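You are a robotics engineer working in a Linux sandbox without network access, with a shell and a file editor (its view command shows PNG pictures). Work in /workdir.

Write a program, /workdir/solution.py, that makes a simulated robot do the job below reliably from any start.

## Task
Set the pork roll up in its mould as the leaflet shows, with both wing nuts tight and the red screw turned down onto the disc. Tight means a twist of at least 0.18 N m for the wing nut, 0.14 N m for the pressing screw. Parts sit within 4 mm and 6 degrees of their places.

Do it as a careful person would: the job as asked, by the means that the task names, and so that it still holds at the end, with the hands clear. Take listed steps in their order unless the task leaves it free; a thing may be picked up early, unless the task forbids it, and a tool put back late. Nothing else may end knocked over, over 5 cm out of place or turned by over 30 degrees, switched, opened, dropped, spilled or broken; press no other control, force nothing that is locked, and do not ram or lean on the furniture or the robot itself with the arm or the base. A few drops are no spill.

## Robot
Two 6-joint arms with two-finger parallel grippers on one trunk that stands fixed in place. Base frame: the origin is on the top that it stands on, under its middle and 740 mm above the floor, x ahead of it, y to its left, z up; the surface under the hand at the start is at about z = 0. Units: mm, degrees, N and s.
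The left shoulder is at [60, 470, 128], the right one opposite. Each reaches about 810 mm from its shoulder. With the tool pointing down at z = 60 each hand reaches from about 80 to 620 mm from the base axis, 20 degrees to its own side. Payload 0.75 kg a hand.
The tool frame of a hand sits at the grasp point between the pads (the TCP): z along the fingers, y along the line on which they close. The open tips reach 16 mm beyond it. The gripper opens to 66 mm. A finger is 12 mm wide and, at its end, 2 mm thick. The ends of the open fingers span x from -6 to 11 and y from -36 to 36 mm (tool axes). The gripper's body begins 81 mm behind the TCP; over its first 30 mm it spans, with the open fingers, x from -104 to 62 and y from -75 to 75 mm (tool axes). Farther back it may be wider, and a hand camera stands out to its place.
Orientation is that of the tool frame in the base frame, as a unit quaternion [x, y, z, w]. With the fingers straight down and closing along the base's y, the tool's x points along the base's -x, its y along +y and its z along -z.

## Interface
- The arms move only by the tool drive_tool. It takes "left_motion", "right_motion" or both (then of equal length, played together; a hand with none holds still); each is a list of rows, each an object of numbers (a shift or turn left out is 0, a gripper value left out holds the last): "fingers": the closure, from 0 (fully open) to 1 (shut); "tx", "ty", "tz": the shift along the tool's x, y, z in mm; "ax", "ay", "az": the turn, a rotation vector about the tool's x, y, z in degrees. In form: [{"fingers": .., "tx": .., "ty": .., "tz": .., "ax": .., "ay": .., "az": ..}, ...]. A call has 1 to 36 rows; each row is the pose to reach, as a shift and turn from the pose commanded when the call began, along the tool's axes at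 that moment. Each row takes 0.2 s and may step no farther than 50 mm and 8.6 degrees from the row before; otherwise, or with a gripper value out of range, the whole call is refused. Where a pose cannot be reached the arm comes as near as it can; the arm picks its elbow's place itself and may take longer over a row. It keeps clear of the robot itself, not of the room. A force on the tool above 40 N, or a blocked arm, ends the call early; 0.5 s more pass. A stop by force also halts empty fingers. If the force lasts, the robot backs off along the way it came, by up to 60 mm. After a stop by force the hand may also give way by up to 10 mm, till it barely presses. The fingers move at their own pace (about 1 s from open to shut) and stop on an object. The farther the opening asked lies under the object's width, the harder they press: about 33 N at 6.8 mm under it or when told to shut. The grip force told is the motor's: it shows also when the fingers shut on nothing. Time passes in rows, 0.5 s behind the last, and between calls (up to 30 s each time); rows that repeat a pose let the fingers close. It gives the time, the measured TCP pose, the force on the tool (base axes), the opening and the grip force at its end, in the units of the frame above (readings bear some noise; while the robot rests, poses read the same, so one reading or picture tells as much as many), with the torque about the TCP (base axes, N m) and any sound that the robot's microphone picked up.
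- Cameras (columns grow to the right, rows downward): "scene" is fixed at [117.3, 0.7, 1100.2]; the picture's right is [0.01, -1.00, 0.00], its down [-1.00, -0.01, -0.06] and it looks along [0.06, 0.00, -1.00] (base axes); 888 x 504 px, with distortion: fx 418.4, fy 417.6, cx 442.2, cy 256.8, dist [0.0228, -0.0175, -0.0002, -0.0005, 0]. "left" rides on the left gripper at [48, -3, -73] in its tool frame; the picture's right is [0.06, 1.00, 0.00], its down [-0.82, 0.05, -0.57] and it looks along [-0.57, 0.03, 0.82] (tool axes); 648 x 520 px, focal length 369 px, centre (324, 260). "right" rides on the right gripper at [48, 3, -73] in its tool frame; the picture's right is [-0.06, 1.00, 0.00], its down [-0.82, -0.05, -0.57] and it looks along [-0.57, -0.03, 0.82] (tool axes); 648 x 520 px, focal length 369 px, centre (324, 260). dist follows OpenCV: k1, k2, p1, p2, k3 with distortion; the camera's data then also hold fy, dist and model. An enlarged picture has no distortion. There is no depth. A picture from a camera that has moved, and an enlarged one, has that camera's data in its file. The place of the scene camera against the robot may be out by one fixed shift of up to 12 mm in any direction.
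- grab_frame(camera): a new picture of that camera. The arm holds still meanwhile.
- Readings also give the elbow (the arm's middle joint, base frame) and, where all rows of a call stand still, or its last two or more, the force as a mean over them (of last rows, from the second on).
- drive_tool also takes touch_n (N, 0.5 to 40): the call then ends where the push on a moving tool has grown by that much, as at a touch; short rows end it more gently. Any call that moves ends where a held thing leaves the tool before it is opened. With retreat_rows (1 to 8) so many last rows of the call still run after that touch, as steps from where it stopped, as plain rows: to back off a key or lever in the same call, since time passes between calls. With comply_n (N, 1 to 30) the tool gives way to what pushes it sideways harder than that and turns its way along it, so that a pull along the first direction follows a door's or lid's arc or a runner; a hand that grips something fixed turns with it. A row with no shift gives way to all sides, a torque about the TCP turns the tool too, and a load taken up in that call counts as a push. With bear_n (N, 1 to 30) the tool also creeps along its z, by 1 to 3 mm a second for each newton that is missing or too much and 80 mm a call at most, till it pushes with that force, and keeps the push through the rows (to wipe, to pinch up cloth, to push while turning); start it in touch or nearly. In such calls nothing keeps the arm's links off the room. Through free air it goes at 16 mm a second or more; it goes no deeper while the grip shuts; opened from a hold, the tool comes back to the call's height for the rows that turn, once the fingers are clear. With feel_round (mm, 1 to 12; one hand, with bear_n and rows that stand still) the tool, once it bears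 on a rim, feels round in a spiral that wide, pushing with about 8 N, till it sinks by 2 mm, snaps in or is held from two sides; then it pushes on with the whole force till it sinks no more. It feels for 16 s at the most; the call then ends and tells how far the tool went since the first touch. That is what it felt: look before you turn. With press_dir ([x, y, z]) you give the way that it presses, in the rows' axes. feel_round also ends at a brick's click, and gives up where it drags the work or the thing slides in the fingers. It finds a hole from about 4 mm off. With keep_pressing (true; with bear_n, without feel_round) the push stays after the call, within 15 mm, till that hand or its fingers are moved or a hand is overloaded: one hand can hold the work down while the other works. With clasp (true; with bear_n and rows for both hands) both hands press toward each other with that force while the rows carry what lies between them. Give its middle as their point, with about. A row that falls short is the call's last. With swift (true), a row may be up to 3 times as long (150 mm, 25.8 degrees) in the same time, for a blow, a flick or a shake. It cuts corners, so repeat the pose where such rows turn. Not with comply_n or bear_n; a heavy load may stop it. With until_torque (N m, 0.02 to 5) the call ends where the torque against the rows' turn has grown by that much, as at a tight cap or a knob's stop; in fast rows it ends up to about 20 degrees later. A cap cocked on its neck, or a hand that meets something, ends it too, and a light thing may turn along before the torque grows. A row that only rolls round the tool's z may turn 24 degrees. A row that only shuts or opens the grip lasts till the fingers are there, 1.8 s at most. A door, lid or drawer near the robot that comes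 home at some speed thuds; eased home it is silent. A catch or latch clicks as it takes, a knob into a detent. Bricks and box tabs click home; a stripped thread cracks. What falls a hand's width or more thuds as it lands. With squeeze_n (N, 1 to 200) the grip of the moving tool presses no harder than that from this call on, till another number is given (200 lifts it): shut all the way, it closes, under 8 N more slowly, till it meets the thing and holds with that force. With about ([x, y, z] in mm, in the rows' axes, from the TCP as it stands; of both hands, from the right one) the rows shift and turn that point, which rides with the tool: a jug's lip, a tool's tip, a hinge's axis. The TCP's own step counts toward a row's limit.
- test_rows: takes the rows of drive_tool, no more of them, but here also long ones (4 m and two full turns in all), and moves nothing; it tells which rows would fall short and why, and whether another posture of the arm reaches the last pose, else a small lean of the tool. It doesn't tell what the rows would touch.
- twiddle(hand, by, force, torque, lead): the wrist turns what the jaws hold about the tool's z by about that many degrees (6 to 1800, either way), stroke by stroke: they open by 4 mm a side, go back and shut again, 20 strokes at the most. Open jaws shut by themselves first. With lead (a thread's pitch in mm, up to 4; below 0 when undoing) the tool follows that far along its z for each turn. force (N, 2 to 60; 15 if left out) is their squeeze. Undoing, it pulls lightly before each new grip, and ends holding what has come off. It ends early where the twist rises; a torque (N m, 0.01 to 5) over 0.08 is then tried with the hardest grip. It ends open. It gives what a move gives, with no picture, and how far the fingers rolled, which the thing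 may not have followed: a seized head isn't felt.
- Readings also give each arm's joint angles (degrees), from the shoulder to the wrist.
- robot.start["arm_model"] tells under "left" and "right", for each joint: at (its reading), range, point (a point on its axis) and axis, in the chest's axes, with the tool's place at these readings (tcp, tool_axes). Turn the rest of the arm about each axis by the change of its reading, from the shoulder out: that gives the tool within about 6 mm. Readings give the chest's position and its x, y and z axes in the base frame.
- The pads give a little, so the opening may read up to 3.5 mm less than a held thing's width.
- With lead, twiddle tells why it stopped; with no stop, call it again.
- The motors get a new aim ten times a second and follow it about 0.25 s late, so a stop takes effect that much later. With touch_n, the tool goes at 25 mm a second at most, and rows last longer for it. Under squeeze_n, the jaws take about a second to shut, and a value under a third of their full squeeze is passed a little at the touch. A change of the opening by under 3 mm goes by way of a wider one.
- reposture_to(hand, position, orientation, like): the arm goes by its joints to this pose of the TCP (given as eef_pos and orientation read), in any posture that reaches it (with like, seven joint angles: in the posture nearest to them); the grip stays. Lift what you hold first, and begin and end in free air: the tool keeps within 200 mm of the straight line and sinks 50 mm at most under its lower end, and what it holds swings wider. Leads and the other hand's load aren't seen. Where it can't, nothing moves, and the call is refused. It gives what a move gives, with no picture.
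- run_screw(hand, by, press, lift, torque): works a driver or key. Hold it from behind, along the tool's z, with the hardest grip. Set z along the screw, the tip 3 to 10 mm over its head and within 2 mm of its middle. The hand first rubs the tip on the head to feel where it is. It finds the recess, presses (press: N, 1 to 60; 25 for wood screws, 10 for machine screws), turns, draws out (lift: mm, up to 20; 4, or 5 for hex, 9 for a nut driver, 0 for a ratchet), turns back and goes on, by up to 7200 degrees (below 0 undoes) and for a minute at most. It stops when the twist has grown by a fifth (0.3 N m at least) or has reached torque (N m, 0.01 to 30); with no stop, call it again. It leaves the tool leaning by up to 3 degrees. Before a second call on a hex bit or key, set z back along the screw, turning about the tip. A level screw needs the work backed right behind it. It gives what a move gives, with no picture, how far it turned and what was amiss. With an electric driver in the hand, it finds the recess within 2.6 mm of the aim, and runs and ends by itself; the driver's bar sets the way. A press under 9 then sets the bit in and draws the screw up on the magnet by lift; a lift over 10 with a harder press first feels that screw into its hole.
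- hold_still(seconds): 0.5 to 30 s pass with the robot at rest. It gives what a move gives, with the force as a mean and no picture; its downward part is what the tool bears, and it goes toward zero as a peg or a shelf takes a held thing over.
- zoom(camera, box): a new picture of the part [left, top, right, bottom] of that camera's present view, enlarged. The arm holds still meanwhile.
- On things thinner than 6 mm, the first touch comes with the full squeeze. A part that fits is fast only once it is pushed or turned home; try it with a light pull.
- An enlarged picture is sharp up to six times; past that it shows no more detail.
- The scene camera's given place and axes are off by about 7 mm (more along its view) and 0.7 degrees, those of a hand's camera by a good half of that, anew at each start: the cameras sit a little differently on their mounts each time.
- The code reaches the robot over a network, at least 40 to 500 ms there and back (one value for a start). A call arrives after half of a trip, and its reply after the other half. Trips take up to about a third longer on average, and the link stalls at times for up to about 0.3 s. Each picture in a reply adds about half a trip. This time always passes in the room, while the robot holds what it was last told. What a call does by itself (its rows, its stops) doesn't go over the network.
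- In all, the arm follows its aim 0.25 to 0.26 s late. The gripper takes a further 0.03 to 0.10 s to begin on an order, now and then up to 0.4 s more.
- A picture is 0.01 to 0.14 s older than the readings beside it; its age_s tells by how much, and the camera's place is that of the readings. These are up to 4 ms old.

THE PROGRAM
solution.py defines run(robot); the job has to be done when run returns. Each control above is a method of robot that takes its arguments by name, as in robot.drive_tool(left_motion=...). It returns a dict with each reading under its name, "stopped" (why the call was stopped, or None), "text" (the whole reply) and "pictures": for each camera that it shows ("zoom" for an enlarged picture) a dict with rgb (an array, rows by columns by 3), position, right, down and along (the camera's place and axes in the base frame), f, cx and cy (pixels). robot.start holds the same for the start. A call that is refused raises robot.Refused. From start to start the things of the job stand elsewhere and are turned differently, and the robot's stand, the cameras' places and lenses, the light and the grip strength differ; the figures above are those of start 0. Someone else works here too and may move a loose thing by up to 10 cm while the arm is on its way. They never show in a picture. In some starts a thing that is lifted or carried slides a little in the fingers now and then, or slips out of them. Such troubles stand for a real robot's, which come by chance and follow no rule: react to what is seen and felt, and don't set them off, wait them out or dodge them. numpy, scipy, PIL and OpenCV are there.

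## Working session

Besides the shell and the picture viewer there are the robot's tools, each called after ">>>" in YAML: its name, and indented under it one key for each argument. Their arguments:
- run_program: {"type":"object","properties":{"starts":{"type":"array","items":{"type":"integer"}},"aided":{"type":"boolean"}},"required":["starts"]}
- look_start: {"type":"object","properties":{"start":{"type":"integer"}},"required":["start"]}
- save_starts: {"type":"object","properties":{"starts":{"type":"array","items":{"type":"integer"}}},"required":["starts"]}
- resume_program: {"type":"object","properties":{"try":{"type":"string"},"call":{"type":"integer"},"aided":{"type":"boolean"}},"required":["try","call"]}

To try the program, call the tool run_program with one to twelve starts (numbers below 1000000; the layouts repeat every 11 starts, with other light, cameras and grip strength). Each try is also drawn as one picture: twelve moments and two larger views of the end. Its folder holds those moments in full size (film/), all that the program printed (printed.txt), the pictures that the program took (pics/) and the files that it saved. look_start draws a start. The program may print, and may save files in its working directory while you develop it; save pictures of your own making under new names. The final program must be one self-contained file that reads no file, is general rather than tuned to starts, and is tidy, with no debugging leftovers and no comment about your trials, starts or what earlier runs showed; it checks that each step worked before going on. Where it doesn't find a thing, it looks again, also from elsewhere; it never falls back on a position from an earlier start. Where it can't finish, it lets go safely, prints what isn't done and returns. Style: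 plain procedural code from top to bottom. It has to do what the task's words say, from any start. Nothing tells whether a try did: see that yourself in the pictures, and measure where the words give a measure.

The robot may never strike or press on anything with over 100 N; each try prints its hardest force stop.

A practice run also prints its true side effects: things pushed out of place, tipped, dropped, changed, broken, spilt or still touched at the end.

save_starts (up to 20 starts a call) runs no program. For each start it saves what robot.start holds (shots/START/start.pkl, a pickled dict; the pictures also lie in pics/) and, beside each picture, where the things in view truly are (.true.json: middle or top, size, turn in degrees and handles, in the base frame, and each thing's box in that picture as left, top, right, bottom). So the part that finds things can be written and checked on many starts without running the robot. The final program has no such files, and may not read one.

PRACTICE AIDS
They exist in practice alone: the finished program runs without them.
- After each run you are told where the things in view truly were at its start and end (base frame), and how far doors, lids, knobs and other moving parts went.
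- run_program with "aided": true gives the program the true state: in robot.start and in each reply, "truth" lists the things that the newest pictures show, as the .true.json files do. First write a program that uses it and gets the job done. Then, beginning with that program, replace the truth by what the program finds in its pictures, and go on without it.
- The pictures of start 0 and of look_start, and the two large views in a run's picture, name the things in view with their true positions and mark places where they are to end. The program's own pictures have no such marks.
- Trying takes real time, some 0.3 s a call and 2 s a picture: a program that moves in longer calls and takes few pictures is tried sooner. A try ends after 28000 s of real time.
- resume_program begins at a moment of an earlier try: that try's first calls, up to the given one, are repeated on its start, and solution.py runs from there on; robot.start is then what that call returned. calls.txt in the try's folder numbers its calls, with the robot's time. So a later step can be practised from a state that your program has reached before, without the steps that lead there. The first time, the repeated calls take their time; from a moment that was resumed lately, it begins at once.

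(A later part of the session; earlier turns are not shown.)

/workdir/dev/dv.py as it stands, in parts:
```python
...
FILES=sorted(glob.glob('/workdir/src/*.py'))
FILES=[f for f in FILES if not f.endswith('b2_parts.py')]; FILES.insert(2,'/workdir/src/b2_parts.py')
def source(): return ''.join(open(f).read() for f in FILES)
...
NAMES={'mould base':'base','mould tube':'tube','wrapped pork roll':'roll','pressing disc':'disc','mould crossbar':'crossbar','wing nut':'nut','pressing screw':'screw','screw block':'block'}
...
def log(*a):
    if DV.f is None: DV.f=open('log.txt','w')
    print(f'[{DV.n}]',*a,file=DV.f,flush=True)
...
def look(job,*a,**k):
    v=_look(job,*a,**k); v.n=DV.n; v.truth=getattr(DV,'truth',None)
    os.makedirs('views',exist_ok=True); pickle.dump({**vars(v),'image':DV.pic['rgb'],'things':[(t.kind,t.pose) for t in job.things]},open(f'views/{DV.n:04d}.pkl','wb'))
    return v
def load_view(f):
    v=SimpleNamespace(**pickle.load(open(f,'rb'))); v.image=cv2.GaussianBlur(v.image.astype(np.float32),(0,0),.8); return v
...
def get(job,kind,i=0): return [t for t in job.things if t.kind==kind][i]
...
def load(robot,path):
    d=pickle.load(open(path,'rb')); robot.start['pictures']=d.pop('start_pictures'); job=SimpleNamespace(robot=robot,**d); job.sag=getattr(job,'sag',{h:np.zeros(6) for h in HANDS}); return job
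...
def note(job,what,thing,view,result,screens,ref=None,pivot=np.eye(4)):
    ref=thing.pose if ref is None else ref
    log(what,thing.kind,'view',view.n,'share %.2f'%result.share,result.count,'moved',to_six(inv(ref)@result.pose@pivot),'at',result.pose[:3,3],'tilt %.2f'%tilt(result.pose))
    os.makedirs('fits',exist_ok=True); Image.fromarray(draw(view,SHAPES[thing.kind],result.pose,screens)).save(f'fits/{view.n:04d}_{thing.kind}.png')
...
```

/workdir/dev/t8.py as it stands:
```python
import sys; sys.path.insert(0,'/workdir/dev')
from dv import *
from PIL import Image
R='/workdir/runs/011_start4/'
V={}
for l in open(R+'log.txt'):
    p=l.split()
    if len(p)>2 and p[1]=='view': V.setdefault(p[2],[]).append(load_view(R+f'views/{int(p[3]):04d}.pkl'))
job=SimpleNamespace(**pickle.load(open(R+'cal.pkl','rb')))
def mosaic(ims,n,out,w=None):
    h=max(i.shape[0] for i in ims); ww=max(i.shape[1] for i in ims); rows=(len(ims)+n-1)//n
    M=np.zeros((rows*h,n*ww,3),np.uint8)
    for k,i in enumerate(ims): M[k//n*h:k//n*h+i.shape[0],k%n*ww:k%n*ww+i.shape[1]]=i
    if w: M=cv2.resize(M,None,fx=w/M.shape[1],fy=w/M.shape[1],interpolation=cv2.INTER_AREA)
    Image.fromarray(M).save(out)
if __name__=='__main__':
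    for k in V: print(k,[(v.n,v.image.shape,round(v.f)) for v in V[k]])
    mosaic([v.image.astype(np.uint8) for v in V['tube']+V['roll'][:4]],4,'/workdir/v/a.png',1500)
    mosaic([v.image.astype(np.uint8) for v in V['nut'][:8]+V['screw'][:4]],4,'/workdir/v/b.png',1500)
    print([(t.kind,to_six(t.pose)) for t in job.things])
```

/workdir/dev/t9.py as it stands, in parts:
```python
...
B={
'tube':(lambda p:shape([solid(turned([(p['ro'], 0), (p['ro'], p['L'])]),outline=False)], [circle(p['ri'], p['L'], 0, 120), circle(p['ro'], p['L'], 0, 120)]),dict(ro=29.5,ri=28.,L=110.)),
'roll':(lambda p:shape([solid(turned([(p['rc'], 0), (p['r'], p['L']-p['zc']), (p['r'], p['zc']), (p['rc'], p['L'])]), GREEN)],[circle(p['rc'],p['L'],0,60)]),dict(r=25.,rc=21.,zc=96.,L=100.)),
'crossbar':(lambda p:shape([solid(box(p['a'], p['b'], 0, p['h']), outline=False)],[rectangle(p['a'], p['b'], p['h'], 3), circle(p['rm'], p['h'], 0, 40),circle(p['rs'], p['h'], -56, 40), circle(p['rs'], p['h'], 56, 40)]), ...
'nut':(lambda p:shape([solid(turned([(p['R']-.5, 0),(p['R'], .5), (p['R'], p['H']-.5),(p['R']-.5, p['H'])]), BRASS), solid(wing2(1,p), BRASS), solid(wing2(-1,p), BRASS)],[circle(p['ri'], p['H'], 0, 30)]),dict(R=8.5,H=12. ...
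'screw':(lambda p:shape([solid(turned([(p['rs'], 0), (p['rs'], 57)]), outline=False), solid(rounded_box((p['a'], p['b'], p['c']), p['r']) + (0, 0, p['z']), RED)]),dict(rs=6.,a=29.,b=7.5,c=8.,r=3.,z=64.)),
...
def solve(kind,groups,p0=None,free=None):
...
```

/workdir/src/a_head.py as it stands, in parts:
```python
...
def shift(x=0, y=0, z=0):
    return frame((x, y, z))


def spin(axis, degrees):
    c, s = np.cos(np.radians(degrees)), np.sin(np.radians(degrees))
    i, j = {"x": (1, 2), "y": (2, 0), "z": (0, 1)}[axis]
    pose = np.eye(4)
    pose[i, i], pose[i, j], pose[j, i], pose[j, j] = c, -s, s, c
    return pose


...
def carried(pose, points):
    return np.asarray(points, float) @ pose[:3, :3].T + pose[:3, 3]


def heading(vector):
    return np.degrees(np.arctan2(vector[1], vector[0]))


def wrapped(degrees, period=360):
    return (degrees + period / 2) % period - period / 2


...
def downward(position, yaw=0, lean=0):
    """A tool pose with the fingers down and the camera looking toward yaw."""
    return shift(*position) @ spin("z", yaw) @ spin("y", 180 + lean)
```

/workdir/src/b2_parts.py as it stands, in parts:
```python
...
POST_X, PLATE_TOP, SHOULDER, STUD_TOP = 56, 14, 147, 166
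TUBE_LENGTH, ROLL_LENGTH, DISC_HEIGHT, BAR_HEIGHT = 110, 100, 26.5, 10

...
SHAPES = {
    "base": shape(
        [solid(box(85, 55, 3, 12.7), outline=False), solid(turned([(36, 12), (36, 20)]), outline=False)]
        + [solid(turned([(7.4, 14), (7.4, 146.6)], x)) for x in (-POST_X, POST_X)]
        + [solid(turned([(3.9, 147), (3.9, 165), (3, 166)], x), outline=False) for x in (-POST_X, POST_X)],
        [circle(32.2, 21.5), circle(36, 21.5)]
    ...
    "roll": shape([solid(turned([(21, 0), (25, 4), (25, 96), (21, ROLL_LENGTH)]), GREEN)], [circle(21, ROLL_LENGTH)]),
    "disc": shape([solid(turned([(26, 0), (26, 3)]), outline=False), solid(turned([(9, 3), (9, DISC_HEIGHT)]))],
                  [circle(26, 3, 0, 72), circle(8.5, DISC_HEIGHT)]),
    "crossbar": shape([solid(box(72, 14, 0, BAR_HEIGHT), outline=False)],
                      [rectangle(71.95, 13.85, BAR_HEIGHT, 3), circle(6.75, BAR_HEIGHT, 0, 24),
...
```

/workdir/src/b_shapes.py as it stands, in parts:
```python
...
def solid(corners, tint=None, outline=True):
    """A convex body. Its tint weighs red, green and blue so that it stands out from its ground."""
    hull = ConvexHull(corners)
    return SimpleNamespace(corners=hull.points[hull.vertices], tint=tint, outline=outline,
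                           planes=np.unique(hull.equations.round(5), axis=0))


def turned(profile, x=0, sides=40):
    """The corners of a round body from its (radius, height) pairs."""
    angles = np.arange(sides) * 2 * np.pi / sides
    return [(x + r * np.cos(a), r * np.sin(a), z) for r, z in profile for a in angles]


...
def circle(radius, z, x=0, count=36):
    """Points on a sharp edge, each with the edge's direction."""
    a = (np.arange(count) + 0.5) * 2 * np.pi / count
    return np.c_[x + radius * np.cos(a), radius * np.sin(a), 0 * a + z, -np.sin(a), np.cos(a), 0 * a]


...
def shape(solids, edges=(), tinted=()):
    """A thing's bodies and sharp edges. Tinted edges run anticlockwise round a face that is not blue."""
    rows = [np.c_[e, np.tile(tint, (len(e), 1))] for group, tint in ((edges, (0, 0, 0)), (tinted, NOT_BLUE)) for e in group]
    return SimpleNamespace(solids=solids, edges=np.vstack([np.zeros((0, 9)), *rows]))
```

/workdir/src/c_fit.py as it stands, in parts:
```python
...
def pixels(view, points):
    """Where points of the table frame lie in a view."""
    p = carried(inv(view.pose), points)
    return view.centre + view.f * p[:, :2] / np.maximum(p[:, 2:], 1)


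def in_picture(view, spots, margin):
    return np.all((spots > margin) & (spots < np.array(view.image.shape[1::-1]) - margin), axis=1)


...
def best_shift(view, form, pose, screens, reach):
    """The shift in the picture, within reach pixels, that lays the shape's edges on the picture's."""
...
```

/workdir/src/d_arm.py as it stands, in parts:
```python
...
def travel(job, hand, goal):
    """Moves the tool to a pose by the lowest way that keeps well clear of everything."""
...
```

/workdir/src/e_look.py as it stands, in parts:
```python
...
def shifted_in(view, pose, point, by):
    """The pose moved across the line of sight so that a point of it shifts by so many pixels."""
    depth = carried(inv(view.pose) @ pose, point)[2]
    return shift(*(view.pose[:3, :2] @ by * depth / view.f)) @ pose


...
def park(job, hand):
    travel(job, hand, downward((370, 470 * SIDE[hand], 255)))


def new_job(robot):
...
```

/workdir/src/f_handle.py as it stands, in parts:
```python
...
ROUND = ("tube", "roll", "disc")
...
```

```bash
cd /workdir/dev; cat > t12.py <<'E'
from t9 import *
B['disc']=(lambda p:shape([solid(turned([(p['R'], 0), (p['R'], p['h'])]), outline=False), solid(turned([(p['r'], p['h']), (p['r'], p['H']-1),(p['rt'],p['H'])]))],[circle(p['R'], p['h'], 0, 120), circle(p['rt'], p['H'],0,60)]),dict(R=26.,h=3.,r=8.7,rt=8.,H=26.5))
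vs=[load_view(f'/workdir/runs/012_start0/views/{n:04d}.pkl') for n in (99,104,107)]
q,ims=solve('disc',[(shift(248.3,296.3,0),vs)]); mosaic(ims[:8],3,f'/workdir/v/a.png',1200)
E
python3 t12.py
```

```text
disc {'R': np.float64(25.69), 'h': np.float64(4.54), 'r': np.float64(8.97), 'rt': np.float64(8.09), 'H': np.float64(27.21)} [-0.39  0.43 -0.63 -0.03  0.15  0.02 -0.13 -0.25 -0.    0.15  0.1  -0.01] 0.23507960413760898
```

View /workdir/v/a.png

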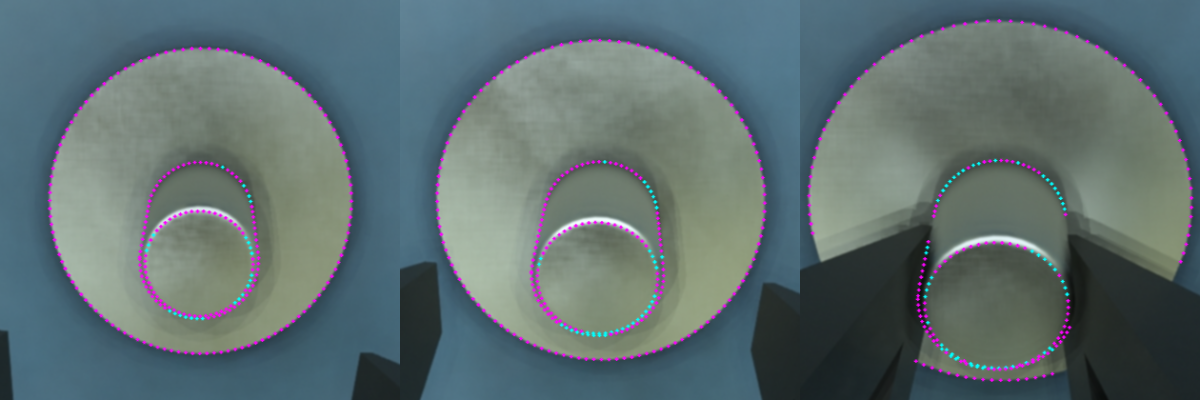

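```bash
cd /workdir; python3 - <<'E'
s=open('src/b2_parts.py').read()
a=s.index('    "disc": shape('); b=s.index('    "crossbar": shape(')
s=s[:a]+'''    "disc": shape([solid(turned([(25.7, 0), (25.7, 4.5)]), outline=False), solid(turned([(9, 4.5), (9, 25.7), (8.1, DISC_HEIGHT)]))],
                  [circle(8.1, DISC_HEIGHT, 0, 20)], [circle(25.7, 4.5, 0, 120)]),
'''+s[b:]
s=s.replace("110, 100, 26.5, 10","110, 100, 26.7, 10")
open('src/b2_parts.py','w').write(s)
E
cat > solution.py <<'E'
import sys; sys.path.insert(0,'/workdir/dev')
from dv import *
def run(robot):
    job=new_job(robot); pickle.dump(robot.start['truth'],open('truth.pkl','wb'))
    for h in HANDS: park(job,h)
    for y in (-370,0,370): look(job,'scene',np.array(box(230,200,0,60))+(250,y,0),5,6)
    for h in HANDS:
        travel(job,h,downward((250,300*SIDE[h],270),-45*SIDE[h],15)); look(job,h)
E
```

```text
(no output)
```

>>> run_program:
  starts: [0,1,2,3,4,5,6,7,8,9,10,11]
  aided: true

```text
start 0: the program ran to its end; ended at 13 s after 9 calls; force stops 0; side effects: none; picture: runs/017_start0/film.png
truly, at the start (base frame, mm): mould tube middle [361.0, 149.0, 55.0], turned -126.0 degrees; wrapped pork roll middle [143.0, 337.0, 50.0], turned -74.0 degrees; pressing disc middle [248.0, 297.0, 13.0], turned -60.0 degrees; mould crossbar middle [333.0, -76.0, 5.0], turned -85.0 degrees; wing nut middle [251.0, -142.0, 12.0], turned -112.0 degrees; wing nut middle [162.0, -237.0, 12.0], turned -79.0 degrees; pressing screw middle [193.0, -375.0, 44.0], turned -128.0 degrees; mould base middle [240.0, 40.0, 83.0], turned -90.0 degrees; screw block middle [193.0, -375.0, 18.0], turned -128.0 degrees; leaflet middle [706.0, -51.0, 133.0], turned -91.0 degrees
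truly, at the end (base frame, mm): mould tube middle [361.0, 149.0, 55.0], turned -126.0 degrees; wrapped pork roll middle [143.0, 337.0, 50.0], turned -74.0 degrees; pressing disc middle [248.0, 297.0, 13.0], turned -60.0 degrees; mould crossbar middle [333.0, -76.0, 5.0], turned -85.0 degrees; wing nut middle [251.0, -142.0, 12.0], turned -112.0 degrees; wing nut middle [162.0, -237.0, 12.0], turned -79.0 degrees; pressing screw middle [193.0, -375.0, 44.0], turned -128.0 degrees; screw block middle [193.0, -375.0, 18.0], turned -128.0 degrees; mould base middle [240.0, 40.0, 83.0], turned -90.0 degrees

start 1: the program ran to its end; ended at 14 s after 9 calls; force stops 0; side effects: none; picture: runs/017_start1/film.png
truly, at the start (base frame, mm): mould tube middle [127.0, 236.0, 55.0], turned -84.0 degrees; wrapped pork roll middle [349.0, 295.0, 50.0], turned -63.0 degrees; pressing disc middle [217.0, 463.0, 13.0], turned -72.0 degrees; mould crossbar middle [91.0, -161.0, 5.0], turned -64.0 degrees; wing nut middle [243.0, -140.0, 12.0], turned -104.0 degrees; wing nut middle [215.0, -222.0, 12.0], turned -91.0 degrees; pressing screw middle [366.0, -249.0, 44.0], turned -112.0 degrees; mould base middle [240.0, 40.0, 83.0], turned -90.0 degrees; screw block middle [366.0, -249.0, 18.0], turned -112.0 degrees; leaflet middle [711.0, 171.0, 133.0], turned -91.0 degrees
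truly, at the end (base frame, mm): mould tube middle [127.0, 236.0, 55.0], turned -84.0 degrees; wrapped pork roll middle [349.0, 295.0, 50.0], turned -63.0 degrees; pressing disc middle [217.0, 463.0, 13.0], turned -72.0 degrees; mould crossbar middle [91.0, -161.0, 5.0], turned -64.0 degrees; wing nut middle [243.0, -140.0, 12.0], turned -104.0 degrees; wing nut middle [215.0, -222.0, 12.0], turned -91.0 degrees; pressing screw middle [366.0, -249.0, 44.0], turned -112.0 degrees; screw block middle [366.0, -249.0, 18.0], turned -112.0 degrees; mould base middle [240.0, 40.0, 83.0], turned -90.0 degrees

start 2: the program ran to its end; ended at 14 s after 9 calls; force stops 0; side effects: none; picture: runs/017_start2/film.png
truly, at the start (base frame, mm): mould tube middle [319.0, 184.0, 55.0], turned -108.0 degrees; wrapped pork roll middle [192.0, 337.0, 50.0], turned -81.0 degrees; pressing disc middle [273.0, 343.0, 13.0], turned -105.0 degrees; mould crossbar middle [179.0, -195.0, 5.0], turned -100.0 degrees; wing nut middle [252.0, -103.0, 12.0], turned -54.0 degrees; wing nut middle [249.0, -283.0, 12.0], turned -89.0 degrees; pressing screw middle [336.0, -234.0, 44.0], turned -94.0 degrees; screw block middle [336.0, -234.0, 18.0], turned -94.0 degrees; mould base middle [240.0, 40.0, 83.0], turned -90.0 degrees; leaflet middle [691.0, 83.0, 133.0], turned -90.0 degrees
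truly, at the end (base frame, mm): mould tube middle [319.0, 184.0, 55.0], turned -108.0 degrees; wrapped pork roll middle [192.0, 337.0, 50.0], turned -81.0 degrees; pressing disc middle [273.0, 343.0, 13.0], turned -105.0 degrees; mould crossbar middle [179.0, -195.0, 5.0], turned -100.0 degrees; wing nut middle [252.0, -103.0, 12.0], turned -54.0 degrees; wing nut middle [249.0, -283.0, 12.0], turned -89.0 degrees; pressing screw middle [336.0, -234.0, 44.0], turned -94.0 degrees; screw block middle [336.0, -234.0, 18.0], turned -94.0 degrees; mould base middle [240.0, 40.0, 83.0], turned -90.0 degrees

start 3: the program ran to its end; ended at 15 s after 9 calls; force stops 0; side effects: none; picture: runs/017_start3/film.png
truly, at the start (base frame, mm): mould tube middle [131.0, 139.0, 55.0], turned -92.0 degrees; wrapped pork roll middle [191.0, 346.0, 50.0], turned -76.0 degrees; pressing disc middle [329.0, 401.0, 13.0], turned -76.0 degrees; mould crossbar middle [85.0, -59.0, 5.0], turned -96.0 degrees; wing nut middle [153.0, -152.0, 12.0], turned -98.0 degrees; wing nut middle [340.0, -181.0, 12.0], turned -127.0 degrees; pressing screw middle [368.0, -357.0, 44.0], turned -57.0 degrees; mould base middle [240.0, 40.0, 83.0], turned -90.0 degrees; screw block middle [368.0, -357.0, 18.0], turned -57.0 degrees; leaflet middle [712.0, -52.0, 133.0], turned -89.0 degrees
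truly, at the end (base frame, mm): mould tube middle [131.0, 139.0, 55.0], turned -92.0 degrees; wrapped pork roll middle [191.0, 346.0, 50.0], turned -76.0 degrees; pressing disc middle [329.0, 401.0, 13.0], turned -76.0 degrees; mould crossbar middle [85.0, -59.0, 5.0], turned -96.0 degrees; wing nut middle [153.0, -152.0, 12.0], turned -98.0 degrees; wing nut middle [340.0, -181.0, 12.0], turned -127.0 degrees; screw block middle [368.0, -357.0, 18.0], turned -57.0 degrees; mould base middle [240.0, 40.0, 83.0], turned -90.0 degrees

start 4: the program ran to its end; ended at 13 s after 9 calls; force stops 0; side effects: none; picture: runs/017_start4/film.png
truly, at the start (base frame, mm): mould tube middle [348.0, 158.0, 55.0], turned -122.0 degrees; wrapped pork roll middle [145.0, 249.0, 50.0], turned -92.0 degrees; pressing disc middle [139.0, 352.0, 13.0], turned -75.0 degrees; mould crossbar middle [131.0, -204.0, 5.0], turned -70.0 degrees; wing nut middle [339.0, -206.0, 12.0], turned -81.0 degrees; wing nut middle [200.0, -354.0, 12.0], turned -83.0 degrees; pressing screw middle [314.0, -455.0, 44.0], turned -117.0 degrees; mould base middle [240.0, -60.0, 83.0], turned -90.0 degrees; screw block middle [314.0, -455.0, 18.0], turned -117.0 degrees; leaflet middle [698.0, -21.0, 133.0], turned -85.0 degrees
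truly, at the end (base frame, mm): mould tube middle [348.0, 158.0, 55.0], turned -122.0 degrees; wrapped pork roll middle [145.0, 249.0, 50.0], turned -92.0 degrees; pressing disc middle [139.0, 352.0, 13.0], turned -75.0 degrees; mould crossbar middle [131.0, -204.0, 5.0], turned -70.0 degrees; wing nut middle [339.0, -206.0, 12.0], turned -81.0 degrees; wing nut middle [200.0, -354.0, 12.0], turned -83.0 degrees; pressing screw middle [314.0, -455.0, 44.0], turned -117.0 degrees; screw block middle [314.0, -455.0, 18.0], turned -117.0 degrees; mould base middle [240.0, -60.0, 83.0], turned -90.0 degrees

start 5: the program ran to its end; ended at 16 s after 9 calls; force stops 0; side effects: none; picture: runs/017_start5/film.png
truly, at the start (base frame, mm): mould tube middle [312.0, 210.0, 55.0], turned -71.0 degrees; wrapped pork roll middle [100.0, 301.0, 50.0], turned -77.0 degrees; pressing disc middle [322.0, 395.0, 13.0], turned -72.0 degrees; mould crossbar middle [162.0, -197.0, 5.0], turned -116.0 degrees; wing nut middle [330.0, -152.0, 12.0], turned -109.0 degrees; wing nut middle [365.0, -239.0, 12.0], turned -106.0 degrees; pressing screw middle [262.0, -351.0, 44.0], turned -93.0 degrees; mould base middle [240.0, 40.0, 83.0], turned -90.0 degrees; screw block middle [262.0, -351.0, 18.0], turned -93.0 degrees; leaflet middle [676.0, -62.0, 133.0], turned -99.0 degrees
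truly, at the end (base frame, mm): mould tube middle [312.0, 210.0, 55.0], turned -71.0 degrees; wrapped pork roll middle [100.0, 301.0, 50.0], turned -77.0 degrees; pressing disc middle [322.0, 395.0, 13.0], turned -72.0 degrees; mould crossbar middle [162.0, -197.0, 5.0], turned -116.0 degrees; wing nut middle [330.0, -152.0, 12.0], turned -109.0 degrees; wing nut middle [365.0, -239.0, 12.0], turned -106.0 degrees; pressing screw middle [262.0, -351.0, 44.0], turned -93.0 degrees; screw block middle [262.0, -351.0, 18.0], turned -93.0 degrees; mould base middle [240.0, 40.0, 83.0], turned -90.0 degrees

start 6: the program ran to its end; ended at 14 s after 9 calls; force stops 0; side effects: none; picture: runs/017_start6/film.png
truly, at the start (base frame, mm): mould tube middle [144.0, 241.0, 55.0], turned -126.0 degrees; wrapped pork roll middle [323.0, 215.0, 50.0], turned -94.0 degrees; pressing disc middle [223.0, 373.0, 13.0], turned -86.0 degrees; mould crossbar middle [197.0, -195.0, 5.0], turned -93.0 degrees; wing nut middle [145.0, -97.0, 12.0], turned -68.0 degrees; wing nut middle [288.0, -164.0, 12.0], turned -104.0 degrees; pressing screw middle [263.0, -372.0, 44.0], turned -130.0 degrees; mould base middle [240.0, 40.0, 83.0], turned -90.0 degrees; screw block middle [263.0, -372.0, 18.0], turned -130.0 degrees; leaflet middle [671.0, 141.0, 133.0], turned -87.0 degrees
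truly, at the end (base frame, mm): mould tube middle [144.0, 241.0, 55.0], turned -126.0 degrees; wrapped pork roll middle [323.0, 215.0, 50.0], turned -94.0 degrees; pressing disc middle [223.0, 373.0, 13.0], turned -86.0 degrees; mould crossbar middle [197.0, -195.0, 5.0], turned -93.0 degrees; wing nut middle [145.0, -97.0, 12.0], turned -68.0 degrees; wing nut middle [288.0, -164.0, 12.0], turned -104.0 degrees; pressing screw middle [263.0, -372.0, 44.0], turned -130.0 degrees; screw block middle [263.0, -372.0, 18.0], turned -130.0 degrees; mould base middle [240.0, 40.0, 83.0], turned -90.0 degrees

start 7: the program ran to its end; ended at 13 s after 9 calls; force stops 0; side effects: none; picture: runs/017_start7/film.png
truly, at the start (base frame, mm): mould tube middle [183.0, 245.0, 55.0], turned -86.0 degrees; wrapped pork roll middle [135.0, 340.0, 50.0], turned -125.0 degrees; pressing disc middle [330.0, 458.0, 13.0], turned -72.0 degrees; mould crossbar middle [117.0, -96.0, 5.0], turned -82.0 degrees; wing nut middle [348.0, -41.0, 12.0], turned -98.0 degrees; wing nut middle [294.0, -255.0, 12.0], turned -79.0 degrees; pressing screw middle [167.0, -222.0, 44.0], turned -90.0 degrees; mould base middle [240.0, 40.0, 83.0], turned -90.0 degrees; screw block middle [167.0, -222.0, 18.0], turned -90.0 degrees; leaflet middle [688.0, -15.0, 133.0], turned -89.0 degrees
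truly, at the end (base frame, mm): mould tube middle [183.0, 245.0, 55.0], turned -86.0 degrees; wrapped pork roll middle [135.0, 340.0, 50.0], turned -125.0 degrees; pressing disc middle [330.0, 458.0, 13.0], turned -72.0 degrees; mould crossbar middle [117.0, -96.0, 5.0], turned -82.0 degrees; wing nut middle [348.0, -41.0, 12.0], turned -98.0 degrees; wing nut middle [294.0, -255.0, 12.0], turned -79.0 degrees; pressing screw middle [167.0, -222.0, 44.0], turned -90.0 degrees; screw block middle [167.0, -222.0, 18.0], turned -90.0 degrees; mould base middle [240.0, 40.0, 83.0], turned -90.0 degrees

start 8: the program ran to its end; ended at 16 s after 9 calls; force stops 0; side effects: none; picture: runs/017_start8/film.png
truly, at the start (base frame, mm): mould tube middle [347.0, 191.0, 55.0], turned -100.0 degrees; wrapped pork roll middle [155.0, 209.0, 50.0], turned -103.0 degrees; pressing disc middle [183.0, 352.0, 13.0], turned -52.0 degrees; mould crossbar middle [129.0, -119.0, 5.0], turned -113.0 degrees; wing nut middle [317.0, -93.0, 12.0], turned -81.0 degrees; wing nut middle [299.0, -223.0, 12.0], turned -68.0 degrees; pressing screw middle [134.0, -259.0, 44.0], turned -62.0 degrees; mould base middle [240.0, 40.0, 83.0], turned -90.0 degrees; screw block middle [134.0, -259.0, 18.0], turned -62.0 degrees; leaflet middle [679.0, 108.0, 133.0], turned -81.0 degrees
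truly, at the end (base frame, mm): mould tube middle [347.0, 191.0, 55.0], turned -100.0 degrees; wrapped pork roll middle [155.0, 209.0, 50.0], turned -103.0 degrees; pressing disc middle [183.0, 352.0, 13.0], turned -52.0 degrees; mould crossbar middle [129.0, -119.0, 5.0], turned -113.0 degrees; wing nut middle [317.0, -93.0, 12.0], turned -81.0 degrees; wing nut middle [299.0, -223.0, 12.0], turned -68.0 degrees; pressing screw middle [134.0, -259.0, 44.0], turned -62.0 degrees; screw block middle [134.0, -259.0, 18.0], turned -62.0 degrees; mould base middle [240.0, 40.0, 83.0], turned -90.0 degrees

start 9: the program ran to its end; ended at 12 s after 9 calls; force stops 0; side effects: none; picture: runs/017_start9/film.png
truly, at the start (base frame, mm): mould tube middle [215.0, 201.0, 55.0], turned -116.0 degrees; wrapped pork roll middle [95.0, 298.0, 50.0], turned -125.0 degrees; pressing disc middle [219.0, 327.0, 13.0], turned -90.0 degrees; mould crossbar middle [164.0, -129.0, 5.0], turned -57.0 degrees; wing nut middle [312.0, -129.0, 12.0], turned -94.0 degrees; wing nut middle [344.0, -225.0, 12.0], turned -64.0 degrees; pressing screw middle [246.0, -320.0, 44.0], turned -103.0 degrees; mould base middle [240.0, 40.0, 83.0], turned -90.0 degrees; screw block middle [246.0, -320.0, 18.0], turned -103.0 degrees; leaflet middle [668.0, 85.0, 133.0], turned -84.0 degrees
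truly, at the end (base frame, mm): mould tube middle [215.0, 201.0, 55.0], turned -116.0 degrees; wrapped pork roll middle [95.0, 298.0, 50.0], turned -125.0 degrees; pressing disc middle [219.0, 327.0, 13.0], turned -90.0 degrees; mould crossbar middle [164.0, -129.0, 5.0], turned -57.0 degrees; wing nut middle [312.0, -129.0, 12.0], turned -94.0 degrees; wing nut middle [344.0, -225.0, 12.0], turned -64.0 degrees; pressing screw middle [246.0, -320.0, 44.0], turned -103.0 degrees; screw block middle [246.0, -320.0, 18.0], turned -103.0 degrees; mould base middle [240.0, 40.0, 83.0], turned -90.0 degrees

start 10: the program ran to its end; ended at 10 s after 9 calls; force stops 0; side effects: none; picture: runs/017_start10/film.png
truly, at the start (base frame, mm): mould tube middle [235.0, 260.0, 55.0], turned -88.0 degrees; wrapped pork roll middle [120.0, 316.0, 50.0], turned -75.0 degrees; pressing disc middle [311.0, 422.0, 13.0], turned -99.0 degrees; mould crossbar middle [157.0, -157.0, 5.0], turned -61.0 degrees; wing nut middle [358.0, -136.0, 12.0], turned -76.0 degrees; wing nut middle [269.0, -161.0, 12.0], turned -77.0 degrees; pressing screw middle [178.0, -370.0, 44.0], turned -63.0 degrees; screw block middle [178.0, -370.0, 18.0], turned -63.0 degrees; mould base middle [240.0, 40.0, 83.0], turned -90.0 degrees; leaflet middle [707.0, 24.0, 133.0], turned -89.0 degrees
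truly, at the end (base frame, mm): mould tube middle [235.0, 260.0, 55.0], turned -88.0 degrees; wrapped pork roll middle [120.0, 316.0, 50.0], turned -75.0 degrees; pressing disc middle [311.0, 422.0, 13.0], turned -99.0 degrees; mould crossbar middle [157.0, -157.0, 5.0], turned -61.0 degrees; wing nut middle [358.0, -136.0, 12.0], turned -76.0 degrees; wing nut middle [269.0, -161.0, 12.0], turned -77.0 degrees; pressing screw middle [178.0, -370.0, 44.0], turned -63.0 degrees; screw block middle [178.0, -370.0, 18.0], turned -63.0 degrees; mould base middle [240.0, 40.0, 83.0], turned -90.0 degrees

start 11: the program ran to its end; ended at 14 s after 9 calls; force stops 0; side effects: none; picture: runs/017_start11/film.png
truly, at the start (base frame, mm): mould tube middle [361.0, 149.0, 55.0], turned -126.0 degrees; wrapped pork roll middle [143.0, 337.0, 50.0], turned -74.0 degrees; pressing disc middle [248.0, 297.0, 13.0], turned -60.0 degrees; mould crossbar middle [333.0, -76.0, 5.0], turned -85.0 degrees; wing nut middle [251.0, -142.0, 12.0], turned -112.0 degrees; wing nut middle [162.0, -237.0, 12.0], turned -79.0 degrees; pressing screw middle [193.0, -375.0, 44.0], turned -128.0 degrees; mould base middle [240.0, 40.0, 83.0], turned -90.0 degrees; screw block middle [193.0, -375.0, 18.0], turned -128.0 degrees; leaflet middle [706.0, -51.0, 133.0], turned -91.0 degrees
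truly, at the end (base frame, mm): mould tube middle [361.0, 149.0, 55.0], turned -126.0 degrees; wrapped pork roll middle [143.0, 337.0, 50.0], turned -74.0 degrees; pressing disc middle [248.0, 297.0, 13.0], turned -60.0 degrees; mould crossbar middle [333.0, -76.0, 5.0], turned -85.0 degrees; wing nut middle [251.0, -142.0, 12.0], turned -112.0 degrees; wing nut middle [162.0, -237.0, 12.0], turned -79.0 degrees; pressing screw middle [193.0, -375.0, 44.0], turned -128.0 degrees; screw block middle [193.0, -375.0, 18.0], turned -128.0 degrees; mould base middle [240.0, 40.0, 83.0], turned -90.0 degrees
```

```bash
cd /workdir/dev; cat > t13.py <<'E'
from t8 import mosaic
from dv import *
def above(view,height,lo,hi,step=1):
    g=np.mgrid[lo[0]:hi[0]:step,lo[1]:hi[1]:step].transpose(1,2,0)
    sp=pixels(view,np.c_[g.reshape(-1,2),np.full(g.size//2,height)]).reshape(g.shape)
    return cv2.remap(view.image,(sp-.5).astype(np.float32),None,cv2.INTER_LINEAR)
ims=[]
for s in range(12):
    vs=[load_view(f) for f in sorted(glob.glob(f'/workdir/runs/017_start{s}/views/*'))]
    ims.append(np.hstack([above(v,10,(0,y-185),(500,y+185),2) for v,y in zip(vs,(-370,0,370))]).astype(np.uint8)[::-1,::-1])
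mosaic(ims,3,'/workdir/v/a.png')
E
python3 t13.py
```

```text
(no output)
```

View /workdir/v/a.png

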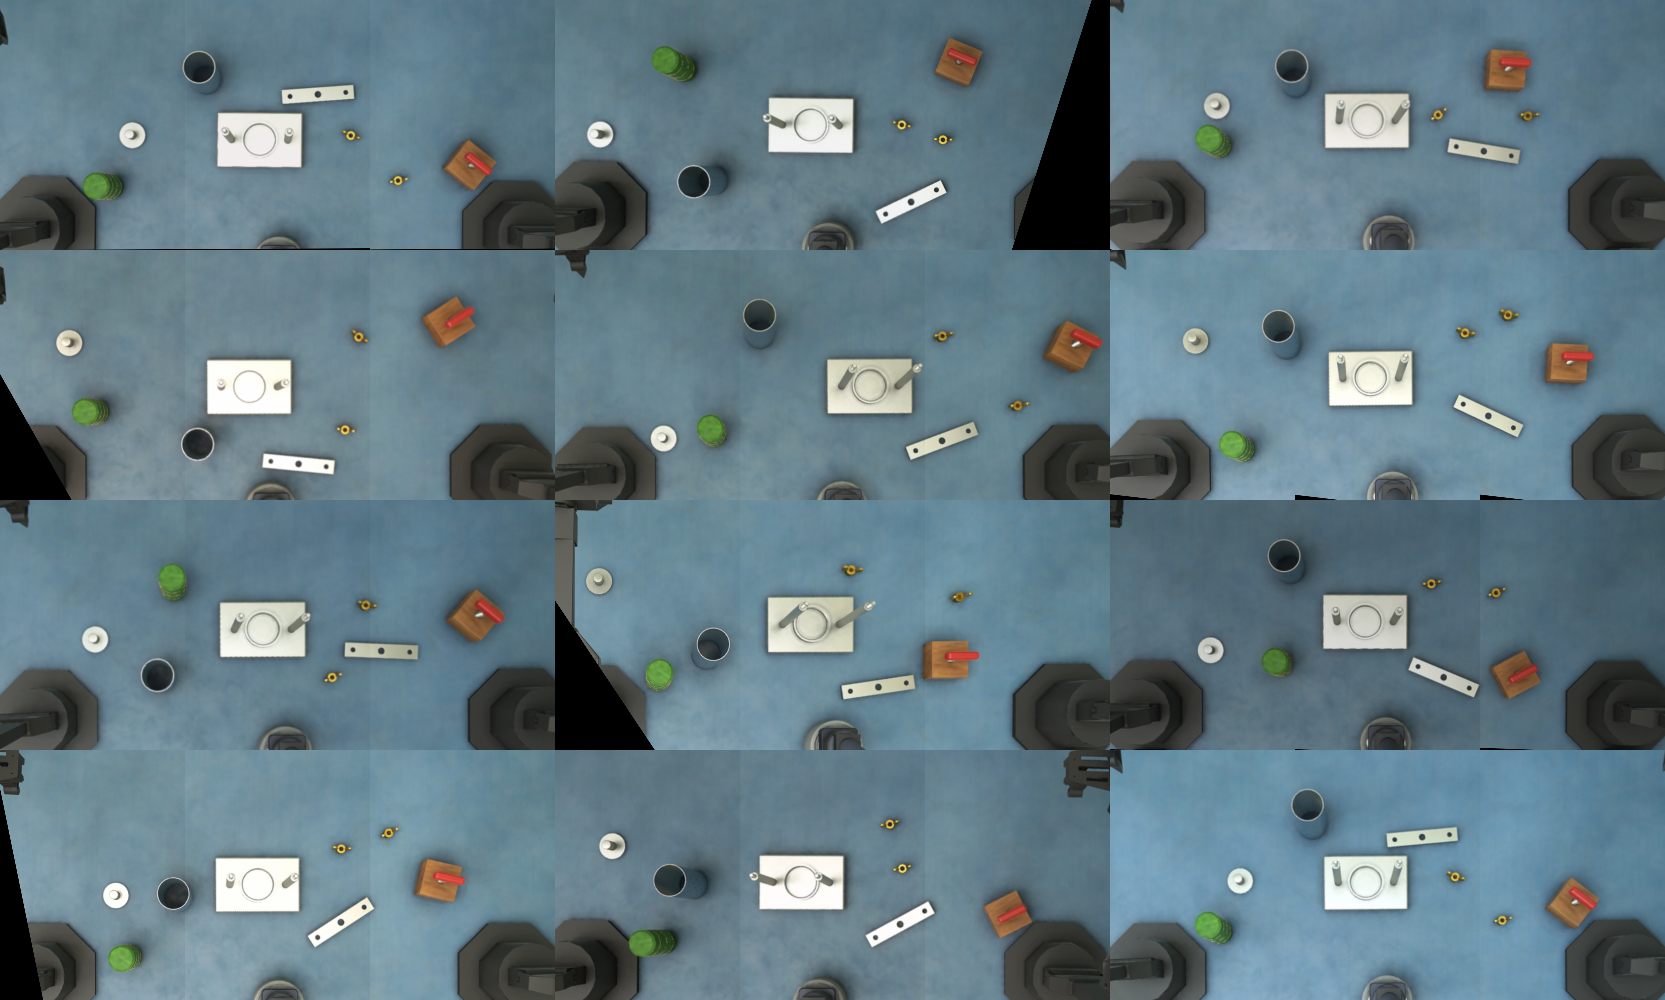

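```bash
cd /workdir/dev; cat > t14.py <<'E'
from dv import *
P={'roll':(8,0,100),'nut':(0,6.7,12.4),'screw':(10,0,72),'block':(22,22,36),'disc':(17,0,4.5),'crossbar':(28,0,10),'base':(65,38,14),'tube':(0,28.9,110)}
out={}
for s in range(12):
    T=pickle.load(open(f'/workdir/runs/017_start{s}/truth.pkl','rb'))
    for f in sorted(glob.glob(f'/workdir/runs/017_start{s}/views/*'))[:3]:
        v=load_view(f); L=np.log(v.image+6); bl=L[...,2]-L[...,0]; tab=np.median(L[bl>np.median(bl)],axis=0)
        for t in T:
            k=NAMES.get(t['name'])
            if k in P and k!='tube':
                pose=shift(*t['centre'][:2],t['foot_top_z'][0])@spin('z',t['yaw'])
                if not in_picture(v,pixels(v,[pose[:3,3]]),60)[0]: continue
                pose=shifted_in(v,pose,(0,0,0),best_shift(v,SHAPES[k],pose,[],25))
                u=pixels(v,carried(pose,[P[k]]))[0].astype(int); d=L[u[1],u[0]]-tab
                out.setdefault(k,[]).append([d[0]-d[2],d[0]-d[1],d[1]])
        out.setdefault('table',[]).append([tab[0]-tab[2],tab[0]-tab[1],tab[1]])
for k,a in out.items(): print(k,len(a),*np.percentile(a,[5,50,95],axis=0).T)
E
python3 t14.py
```

```text
crossbar 21 [0.34 0.47 0.54] [0.23 0.26 0.28] [0.36 0.47 0.73]
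nut 43 [1.06 1.3  1.6 ] [0.34 0.43 0.5 ] [-0.1   0.26  0.61]
screw 19 [1.45 1.59 1.65] [1.19 1.32 1.4 ] [-0.76 -0.7  -0.52]
block 19 [1.16 1.2  1.66] [0.61 0.63 1.37] [-0.76 -0.37 -0.22]
table 36 [-0.44 -0.36 -0.29] [-0.3  -0.26 -0.22] [4.69 4.89 5.03]
roll 19 [0.66 0.7  0.73] [-0.17 -0.15 -0.12] [0.12 0.15 0.2 ]
disc 16 [0.36 0.41 0.51] [0.23 0.24 0.26] [0.12 0.47 0.66]
base 24 [0.34 0.44 0.49] [0.21 0.26 0.28] [0.35 0.5  0.67]
```

```bash
cd /workdir; cat > src/e2_find.py <<'E'
# ---------------------------------------------------------------- finding things on the table

TABLE_LOW, TABLE_HIGH = np.array([-20, -600]), np.array([540, 600])
FOOTPRINTS = {  # material, the height of the outline, its half sizes, whether it is round
    "base": ("metal", 13, 85, 55, False), "crossbar": ("metal", 10, 72, 14, False), "disc": ("metal", 4.5, 26, 26, True),
    "tube": ("rim", 110, 29, 29, True), "roll": ("green", 97, 25, 25, True), "nut": ("brass", 14, 19, 5, False),
    "screw": ("red", 66, 29, 8, False), "block": ("wood", 36, 35, 35, False)}


def ramp(values, low, high):
    return np.clip((values - low) / (high - low), 0, 1)


def likeness(view, material):
    """How much each pixel of a view looks like the material, judged against the blue of the table."""
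    logs = np.log(view.image + 6)
    blue = logs[..., 2] - logs[..., 0]
    logs -= np.median(logs[blue >= np.percentile(blue, 65)], axis=0)
    warm, red, bright = logs[..., 0] - logs[..., 2], logs[..., 0] - logs[..., 1], logs[..., 1]
    return {"metal": ramp(warm, 0.12, 0.3) * ramp(warm, 1, 0.75) * ramp(bright, -0.6, -0.2) * ramp(red, -0.05, 0.1),
            "brass": ramp(warm, 0.55, 0.85) * ramp(warm - 1.9 * red, 0.05, 0.25) * ramp(red, 0, 0.12),
            "wood": ramp(warm, 0.6, 0.9) * ramp(warm - 1.9 * red, 0.3, 0.12),
            "green": ramp(warm, 0.25, 0.5) * ramp(red, 0.15, 0), "red": ramp(red, 0.75, 1), "rim": logs[..., 0]}[material]


def level_map(view, material, height, low, high):
    """The likeness to a material on a level, a millimetre a pixel, and where that level is in view."""
    grid = np.mgrid[low[0]:high[0], low[1]:high[1]].transpose(1, 2, 0)
    spots = pixels(view, np.c_[grid.reshape(-1, 2), np.full(grid.size // 2, height)]).reshape(grid.shape).astype(np.float32) - 0.5
    free = np.ones(view.image.shape[:2], np.uint8)
    for body, place in view.screens:
        cv2.fillConvexPoly(free, cv2.convexHull(pixels(view, carried(place, body.corners)).astype(np.int32)), 0)
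    values = cv2.remap(likeness(view, material).astype(np.float32), spots, None, cv2.INTER_LINEAR, borderMode=cv2.BORDER_REPLICATE)
    if material == "rim":
        values = ramp(cv2.morphologyEx(values, cv2.MORPH_TOPHAT, np.ones((5, 5))), 0.03, 0.2)
    return np.where(cv2.remap(free, spots, None, cv2.INTER_NEAREST), values, 0.3).astype(np.float32)


def template(kind, yaw):
    """Weights that favour the thing's footprint and count against a band round it."""
    material, _, half_x, half_y, is_round = FOOTPRINTS[kind]
    reach = int(np.hypot(half_x, half_y)) + 10
    u, v = np.mgrid[-reach:reach + 1, -reach:reach + 1]
    x, y = np.tensordot(spin("z", -yaw)[:2, :2], [u, v], 1)
    out = np.hypot(x, y) - half_x if is_round else np.maximum(abs(x) - half_x, abs(y) - half_y)
    if material == "rim":
        out = 2 * abs(out) - 2.4
    if kind == "nut":
        out = np.minimum(out + 2, np.hypot(x, y) - 9)
    inside, band = (out <= 0) & (out > -25), (out > 1.5) & (out < 10)
    return (inside / inside.sum() - band / band.sum()).astype(np.float32)


def candidates(view, kind, low, high, count):
    """The likeliest places of a standing thing within a patch of the table, as (score, pose)."""
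    material, height, _, _, is_round = FOOTPRINTS[kind]
    foot = SCREW_FOOT * (kind == "screw")
    values, yaws = level_map(view, material, height + foot, low, high), [0] if is_round else np.arange(-90, 90, 7.5)
    scores = np.array([cv2.filter2D(values, -1, template(kind, yaw), borderType=cv2.BORDER_CONSTANT) for yaw in yaws])
    best, found = scores.max(axis=0), []
    for _ in range(count):
        i, j = np.unravel_index(best.argmax(), best.shape)
        if best[i, j] > 0.25:
            found.append((best[i, j], shift(low[0] + i, low[1] + j, foot) @ spin("z", yaws[scores[:, i, j].argmax()])))
        best[max(0, i - 25):i + 26, max(0, j - 25):j + 26] = 0
    return found


def fit_standing(view, kind, pose, screens=()):
    """Fits a thing that stands on the table to a view."""
    lax = 1 if view.camera in HANDS else 3
    return fit([view], SHAPES[kind], pose, [6, 6, 0.3 * lax, 0.05, 0.05, 0.01 if kind in ROUND else 8], screens, (9, 6, 4, 3, 2))


def spot(job, view, thing, low=TABLE_LOW, high=TABLE_HIGH):
    """The best match for a thing within a patch of the table that a view shows, as (merit, pose), or None."""
    low, high = np.maximum(low, TABLE_LOW).astype(int), np.minimum(high, TABLE_HIGH).astype(int)
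    twins = [t.pose[:2, 3] for t in job.things if t.kind == thing.kind and t is not thing and t.pose is not None]
    matches = []
    for score, pose in candidates(view, thing.kind, low, high, 4):
        result = fit_standing(view, thing.kind, pose)
        note(job, f"spot {score:.2f}", SimpleNamespace(kind=thing.kind, pose=pose), view, result, [])
        if result.share > 0.5 and score + result.share > 1.1 and all(norm(twin - result.pose[:2, 3]) > 15 for twin in twins):
            matches.append((score + result.share, result.pose))
    return max(matches, key=lambda match: match[0], default=None)


E
sed -i 's/^TUBE_LENGTH, ROLL_LENGTH, DISC_HEIGHT, BAR_HEIGHT = 110, 100, 26.7, 10/TUBE_LENGTH, ROLL_LENGTH, DISC_HEIGHT, BAR_HEIGHT, SCREW_FOOT = 110, 100, 26.7, 10, 8\nROUND = ("tube", "roll", "disc")/' src/b2_parts.py; sed -i '/^ROUND = /d' src/f_handle.py
cat > dev/t15.py <<'E'
import dv
from dv import *
def note2(job,what,thing,view,result,screens,*a): C.append((float(what.split()[1]),result.share,result.count,result.pose))
dv.note=note2
st={}
for s in map(int,sys.argv[2:]):
    T=[t for t in pickle.load(open(f'/workdir/runs/017_start{s}/truth.pkl','rb')) if t['name'] in NAMES]
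    fs=sorted(glob.glob(f'/workdir/runs/017_start{s}/views/*'))
    for i,f in enumerate(fs):
        if (i<3)!=(sys.argv[1]=='scene'): continue
        v=load_view(f); y=(-370,0,370,250,-250)[i]; w=260 if i<3 else 330
        for k in FOOTPRINTS:
            C=[]; spot(SimpleNamespace(things=[]),v,SimpleNamespace(kind=k),(-20,y-w),(540,y+w))
            tt=[t for t in T if NAMES[t['name']]==k]
            vis=[t for t in tt if in_picture(v,pixels(v,carried(shift(*t['centre'][:2],t['foot_top_z'][0])@spin('z',t['yaw']),np.vstack([b.corners for b in SHAPES[k].solids]))),5).all() and abs(t['centre'][1]-y)<w-70]
            hit=set()
            for sc,sh,n,p in C:
                d=[norm(p[:2,3]-t['centre'][:2]) for t in tt]; j=int(np.argmin(d))
                if d[j]<32: hit.add(j); st.setdefault((k,'true'),[]).append((sc,sh,sc+sh,d[j],0 if k in ROUND else abs(wrapped(heading(p[:,0])-tt[j]['yaw'],90 if k=='block' else 180)),s,i)) if any(tt[j] is t for t in vis) else 0
                else: st.setdefault((k,'false'),[]).append((sc,sh,sc+sh,*p[:2,3],s,i))
            for j,t in enumerate(tt):
                if j not in hit and any(t is u for u in vis): print('missed',s,i,k,t['centre'])
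for k in sorted(st):
    a=np.array(st[k]); o=np.argsort(a[:,2]); print(k,len(a),*(a[o[:2]] if k[1]=='true' else a[o[::-1][:2]]),'max err' if k[1]=='true' else '',a[:,3:5].max(0) if k[1]=='true' else '')
E
cd dev; export OMP_NUM_THREADS=1; (time python3 t15.py scene 0 1 2 3 4 5 6 7 8 9 10 11) > /tmp/a 2>&1 & (time python3 t15.py hand 0 1 2 3 4 5 6 7 8 9 10 11) > /tmp/b 2>&1; wait; cat /tmp/a /tmp/b | tr -s ' '
```

```text
('base', 'false') 47 [ 0.57 0.4 0.97 238.96 8.01 6. 1. ] [ 0.59 0.38 0.97 225.46 -96. 4. 1. ] 
('base', 'true') 31 [ 0.44 0.35 0.79 31.63 0.49 10. 1. ] [ 0.55 0.26 0.81 26.59 0.1 1. 1. ] max err [31.63 1.45]
('block', 'false') 25 [ 0.33 0.54 0.87 141.48 -363.15 10. 0. ] [ 0.37 0.4 0.77 165.67 -347.73 11. 0. ] 
('block', 'true') 30 [ 0.27 0.2 0.47 25.83 24.52 5. 0. ] [ 0.33 0.17 0.5 14.04 37.82 6. 0. ] max err [30.49 42.46]
('crossbar', 'false') 88 [ 0.66 0.53 1.19 124.44 -238.91 4. 0. ] [ 0.66 0.52 1.18 152.16 -94.86 8. 1. ] 
('crossbar', 'true') 30 [ 0.62 0.49 1.11 20.8 0.03 9. 1. ] [ 0.61 0.51 1.12 20.54 0.61 1. 1. ] max err [31.95 0.86]
('disc', 'false') 115 [ 0.62 0.24 0.86 312.77 -130.44 0. 0. ] [ 0.62 0.2 0.82 204.04 122.84 10. 2. ] 
('disc', 'true') 12 [ 0.99 0.88 1.87 11.03 0. 7. 2. ] [ 0.97 0.96 1.93 13.88 0. 1. 2. ] max err [22.06 0. ]
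('nut', 'false') 1 [ 0.3 0.5 0.8 157.96 200.05 8. 1. ] 
('nut', 'true') 25 [ 0.77 0.97 1.74 24.64 0.39 0. 0. ] [ 0.85 0.89 1.74 11. 0.22 9. 1. ] max err [24.64 1.94]
('roll', 'false') 4 [ 0.55 0.34 0.89 344.1 263.14 1. 2. ] [ 0.36 0.42 0.78 122.99 307.94 11. 2. ] 
('roll', 'true') 16 [ 0.3 0.32 0.62 17.51 0. 3. 2. ] [ 0.34 0.36 0.7 27.32 0. 6. 2. ] max err [27.32 0. ]
('screw', 'false') 9 [ 0.44 0.53 0.97 353.98 -206.69 2. 1. ] [ 0.44 0.48 0.92 354.22 -206.78 2. 0. ] 
('screw', 'true') 29 [ 0.35 0.27 0.62 23. 3.76 0. 0. ] [0.36 0.33 0.69 5.63 4.18 3. 0. ] max err [30.18 7.18]
('tube', 'false') 4 [ 0.27 0.94 1.21 211.1 44.21 11. 1. ] [ 0.28 0.9 1.18 203.04 -53.91 4. 1. ] 
('tube', 'true') 13 [ 0.89 0.65 1.54 10.9 0. 11. 1. ] [ 0.97 0.7 1.67 13.73 0. 8. 2. ] max err [21.33 0. ]

real	2m55.551s
user	2m50.378s
sys	0m0.505s
missed 0 4 nut [162.0, -237.0, 12.0]
missed 3 4 nut [153.0, -152.0, 12.0]
missed 3 4 screw [368.0, -357.0, 44.0]
missed 6 4 nut [145.0, -97.0, 12.0]
missed 9 3 tube [215.0, 201.0, 55.0]
missed 9 4 crossbar [164.0, -129.0, 5.0]
missed 11 4 nut [162.0, -237.0, 12.0]
('base', 'false') 30 [ 0.3 0.98 1.28 245.17 5.49 9. 3. ] [ 0.26 0.86 1.12 205.22 56.79 2. 3. ] 
('block', 'false') 14 [ 0.36 0.54 0.9 211.98 -302.47 9. 4. ] [ 0.39 0.35 0.74 340.41 -197.79 2. 4. ] 
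('block', 'true') 23 [ 0.25 0.07 0.32 25. 39.71 3. 4. ] [ 0.33 0.19 0.52 27.81 7.53 1. 4. ] max err [31.15 39.71]
('crossbar', 'false') 66 [ 0.71 0.59 1.3 333.63 -29.95 0. 3. ] [ 0.7 0.54 1.24 329.27 -30.73 11. 3. ] 
('crossbar', 'true') 18 [ 0.26 0.28 0.54 13.81 6.58 10. 4. ] [ 0.37 0.35 0.72 22.59 0.03 2. 4. ] max err [31.52 6.58]
('disc', 'false') 63 [ 0.51 0.42 0.93 284.05 -11.28 5. 4. ] [ 0.52 0.4 0.92 260.68 94.39 10. 3. ] 
('disc', 'true') 10 [ 0.95 0.56 1.51 22.82 0. 3. 3. ] [ 0.97 0.6 1.57 21.38 0. 5. 3. ] max err [24.89 0. ]
('nut', 'false') 5 [ 0.82 0.6 1.42 341.87 -53.08 8. 3. ] [ 0.31 0.51 0.82 325.68 211.64 6. 3. ] 
('nut', 'true') 20 [ 0.47 0.53 1. 12.62 30.75 2. 4. ] [0.42 0.79 1.21 9.21 1.98 0. 4. ] max err [12.82 30.75]
('roll', 'false') 4 [ 0.35 0.24 0.59 312.01 285.14 1. 3. ] [ 0.37 0.19 0.56 135.95 307.75 5. 3. ] 
('roll', 'true') 5 [ 0.66 0.45 1.11 10.32 0. 8. 3. ] [ 0.83 0.47 1.3 12.7 0. 6. 3. ] max err [18.5 0. ]
('screw', 'false') 6 [ 0.45 0.44 0.89 340.34 -201.26 2. 4. ] [ 0.3 0.44 0.74 198.3 -398.03 10. 4. ] 
('screw', 'true') 20 [ 0.29 0.17 0.46 23.18 7.09 8. 4. ] [ 0.32 0.19 0.51 30.29 3.96 8. 4. ] max err [30.92 7.47]
('tube', 'true') 10 [ 0.31 0.29 0.6 24.51 0. 1. 3. ] [ 0.32 0.33 0.65 21.14 0. 11. 3. ] max err [24.51 0. ]

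real	2m36.698s
user	2m24.513s
sys	0m7.974s
```

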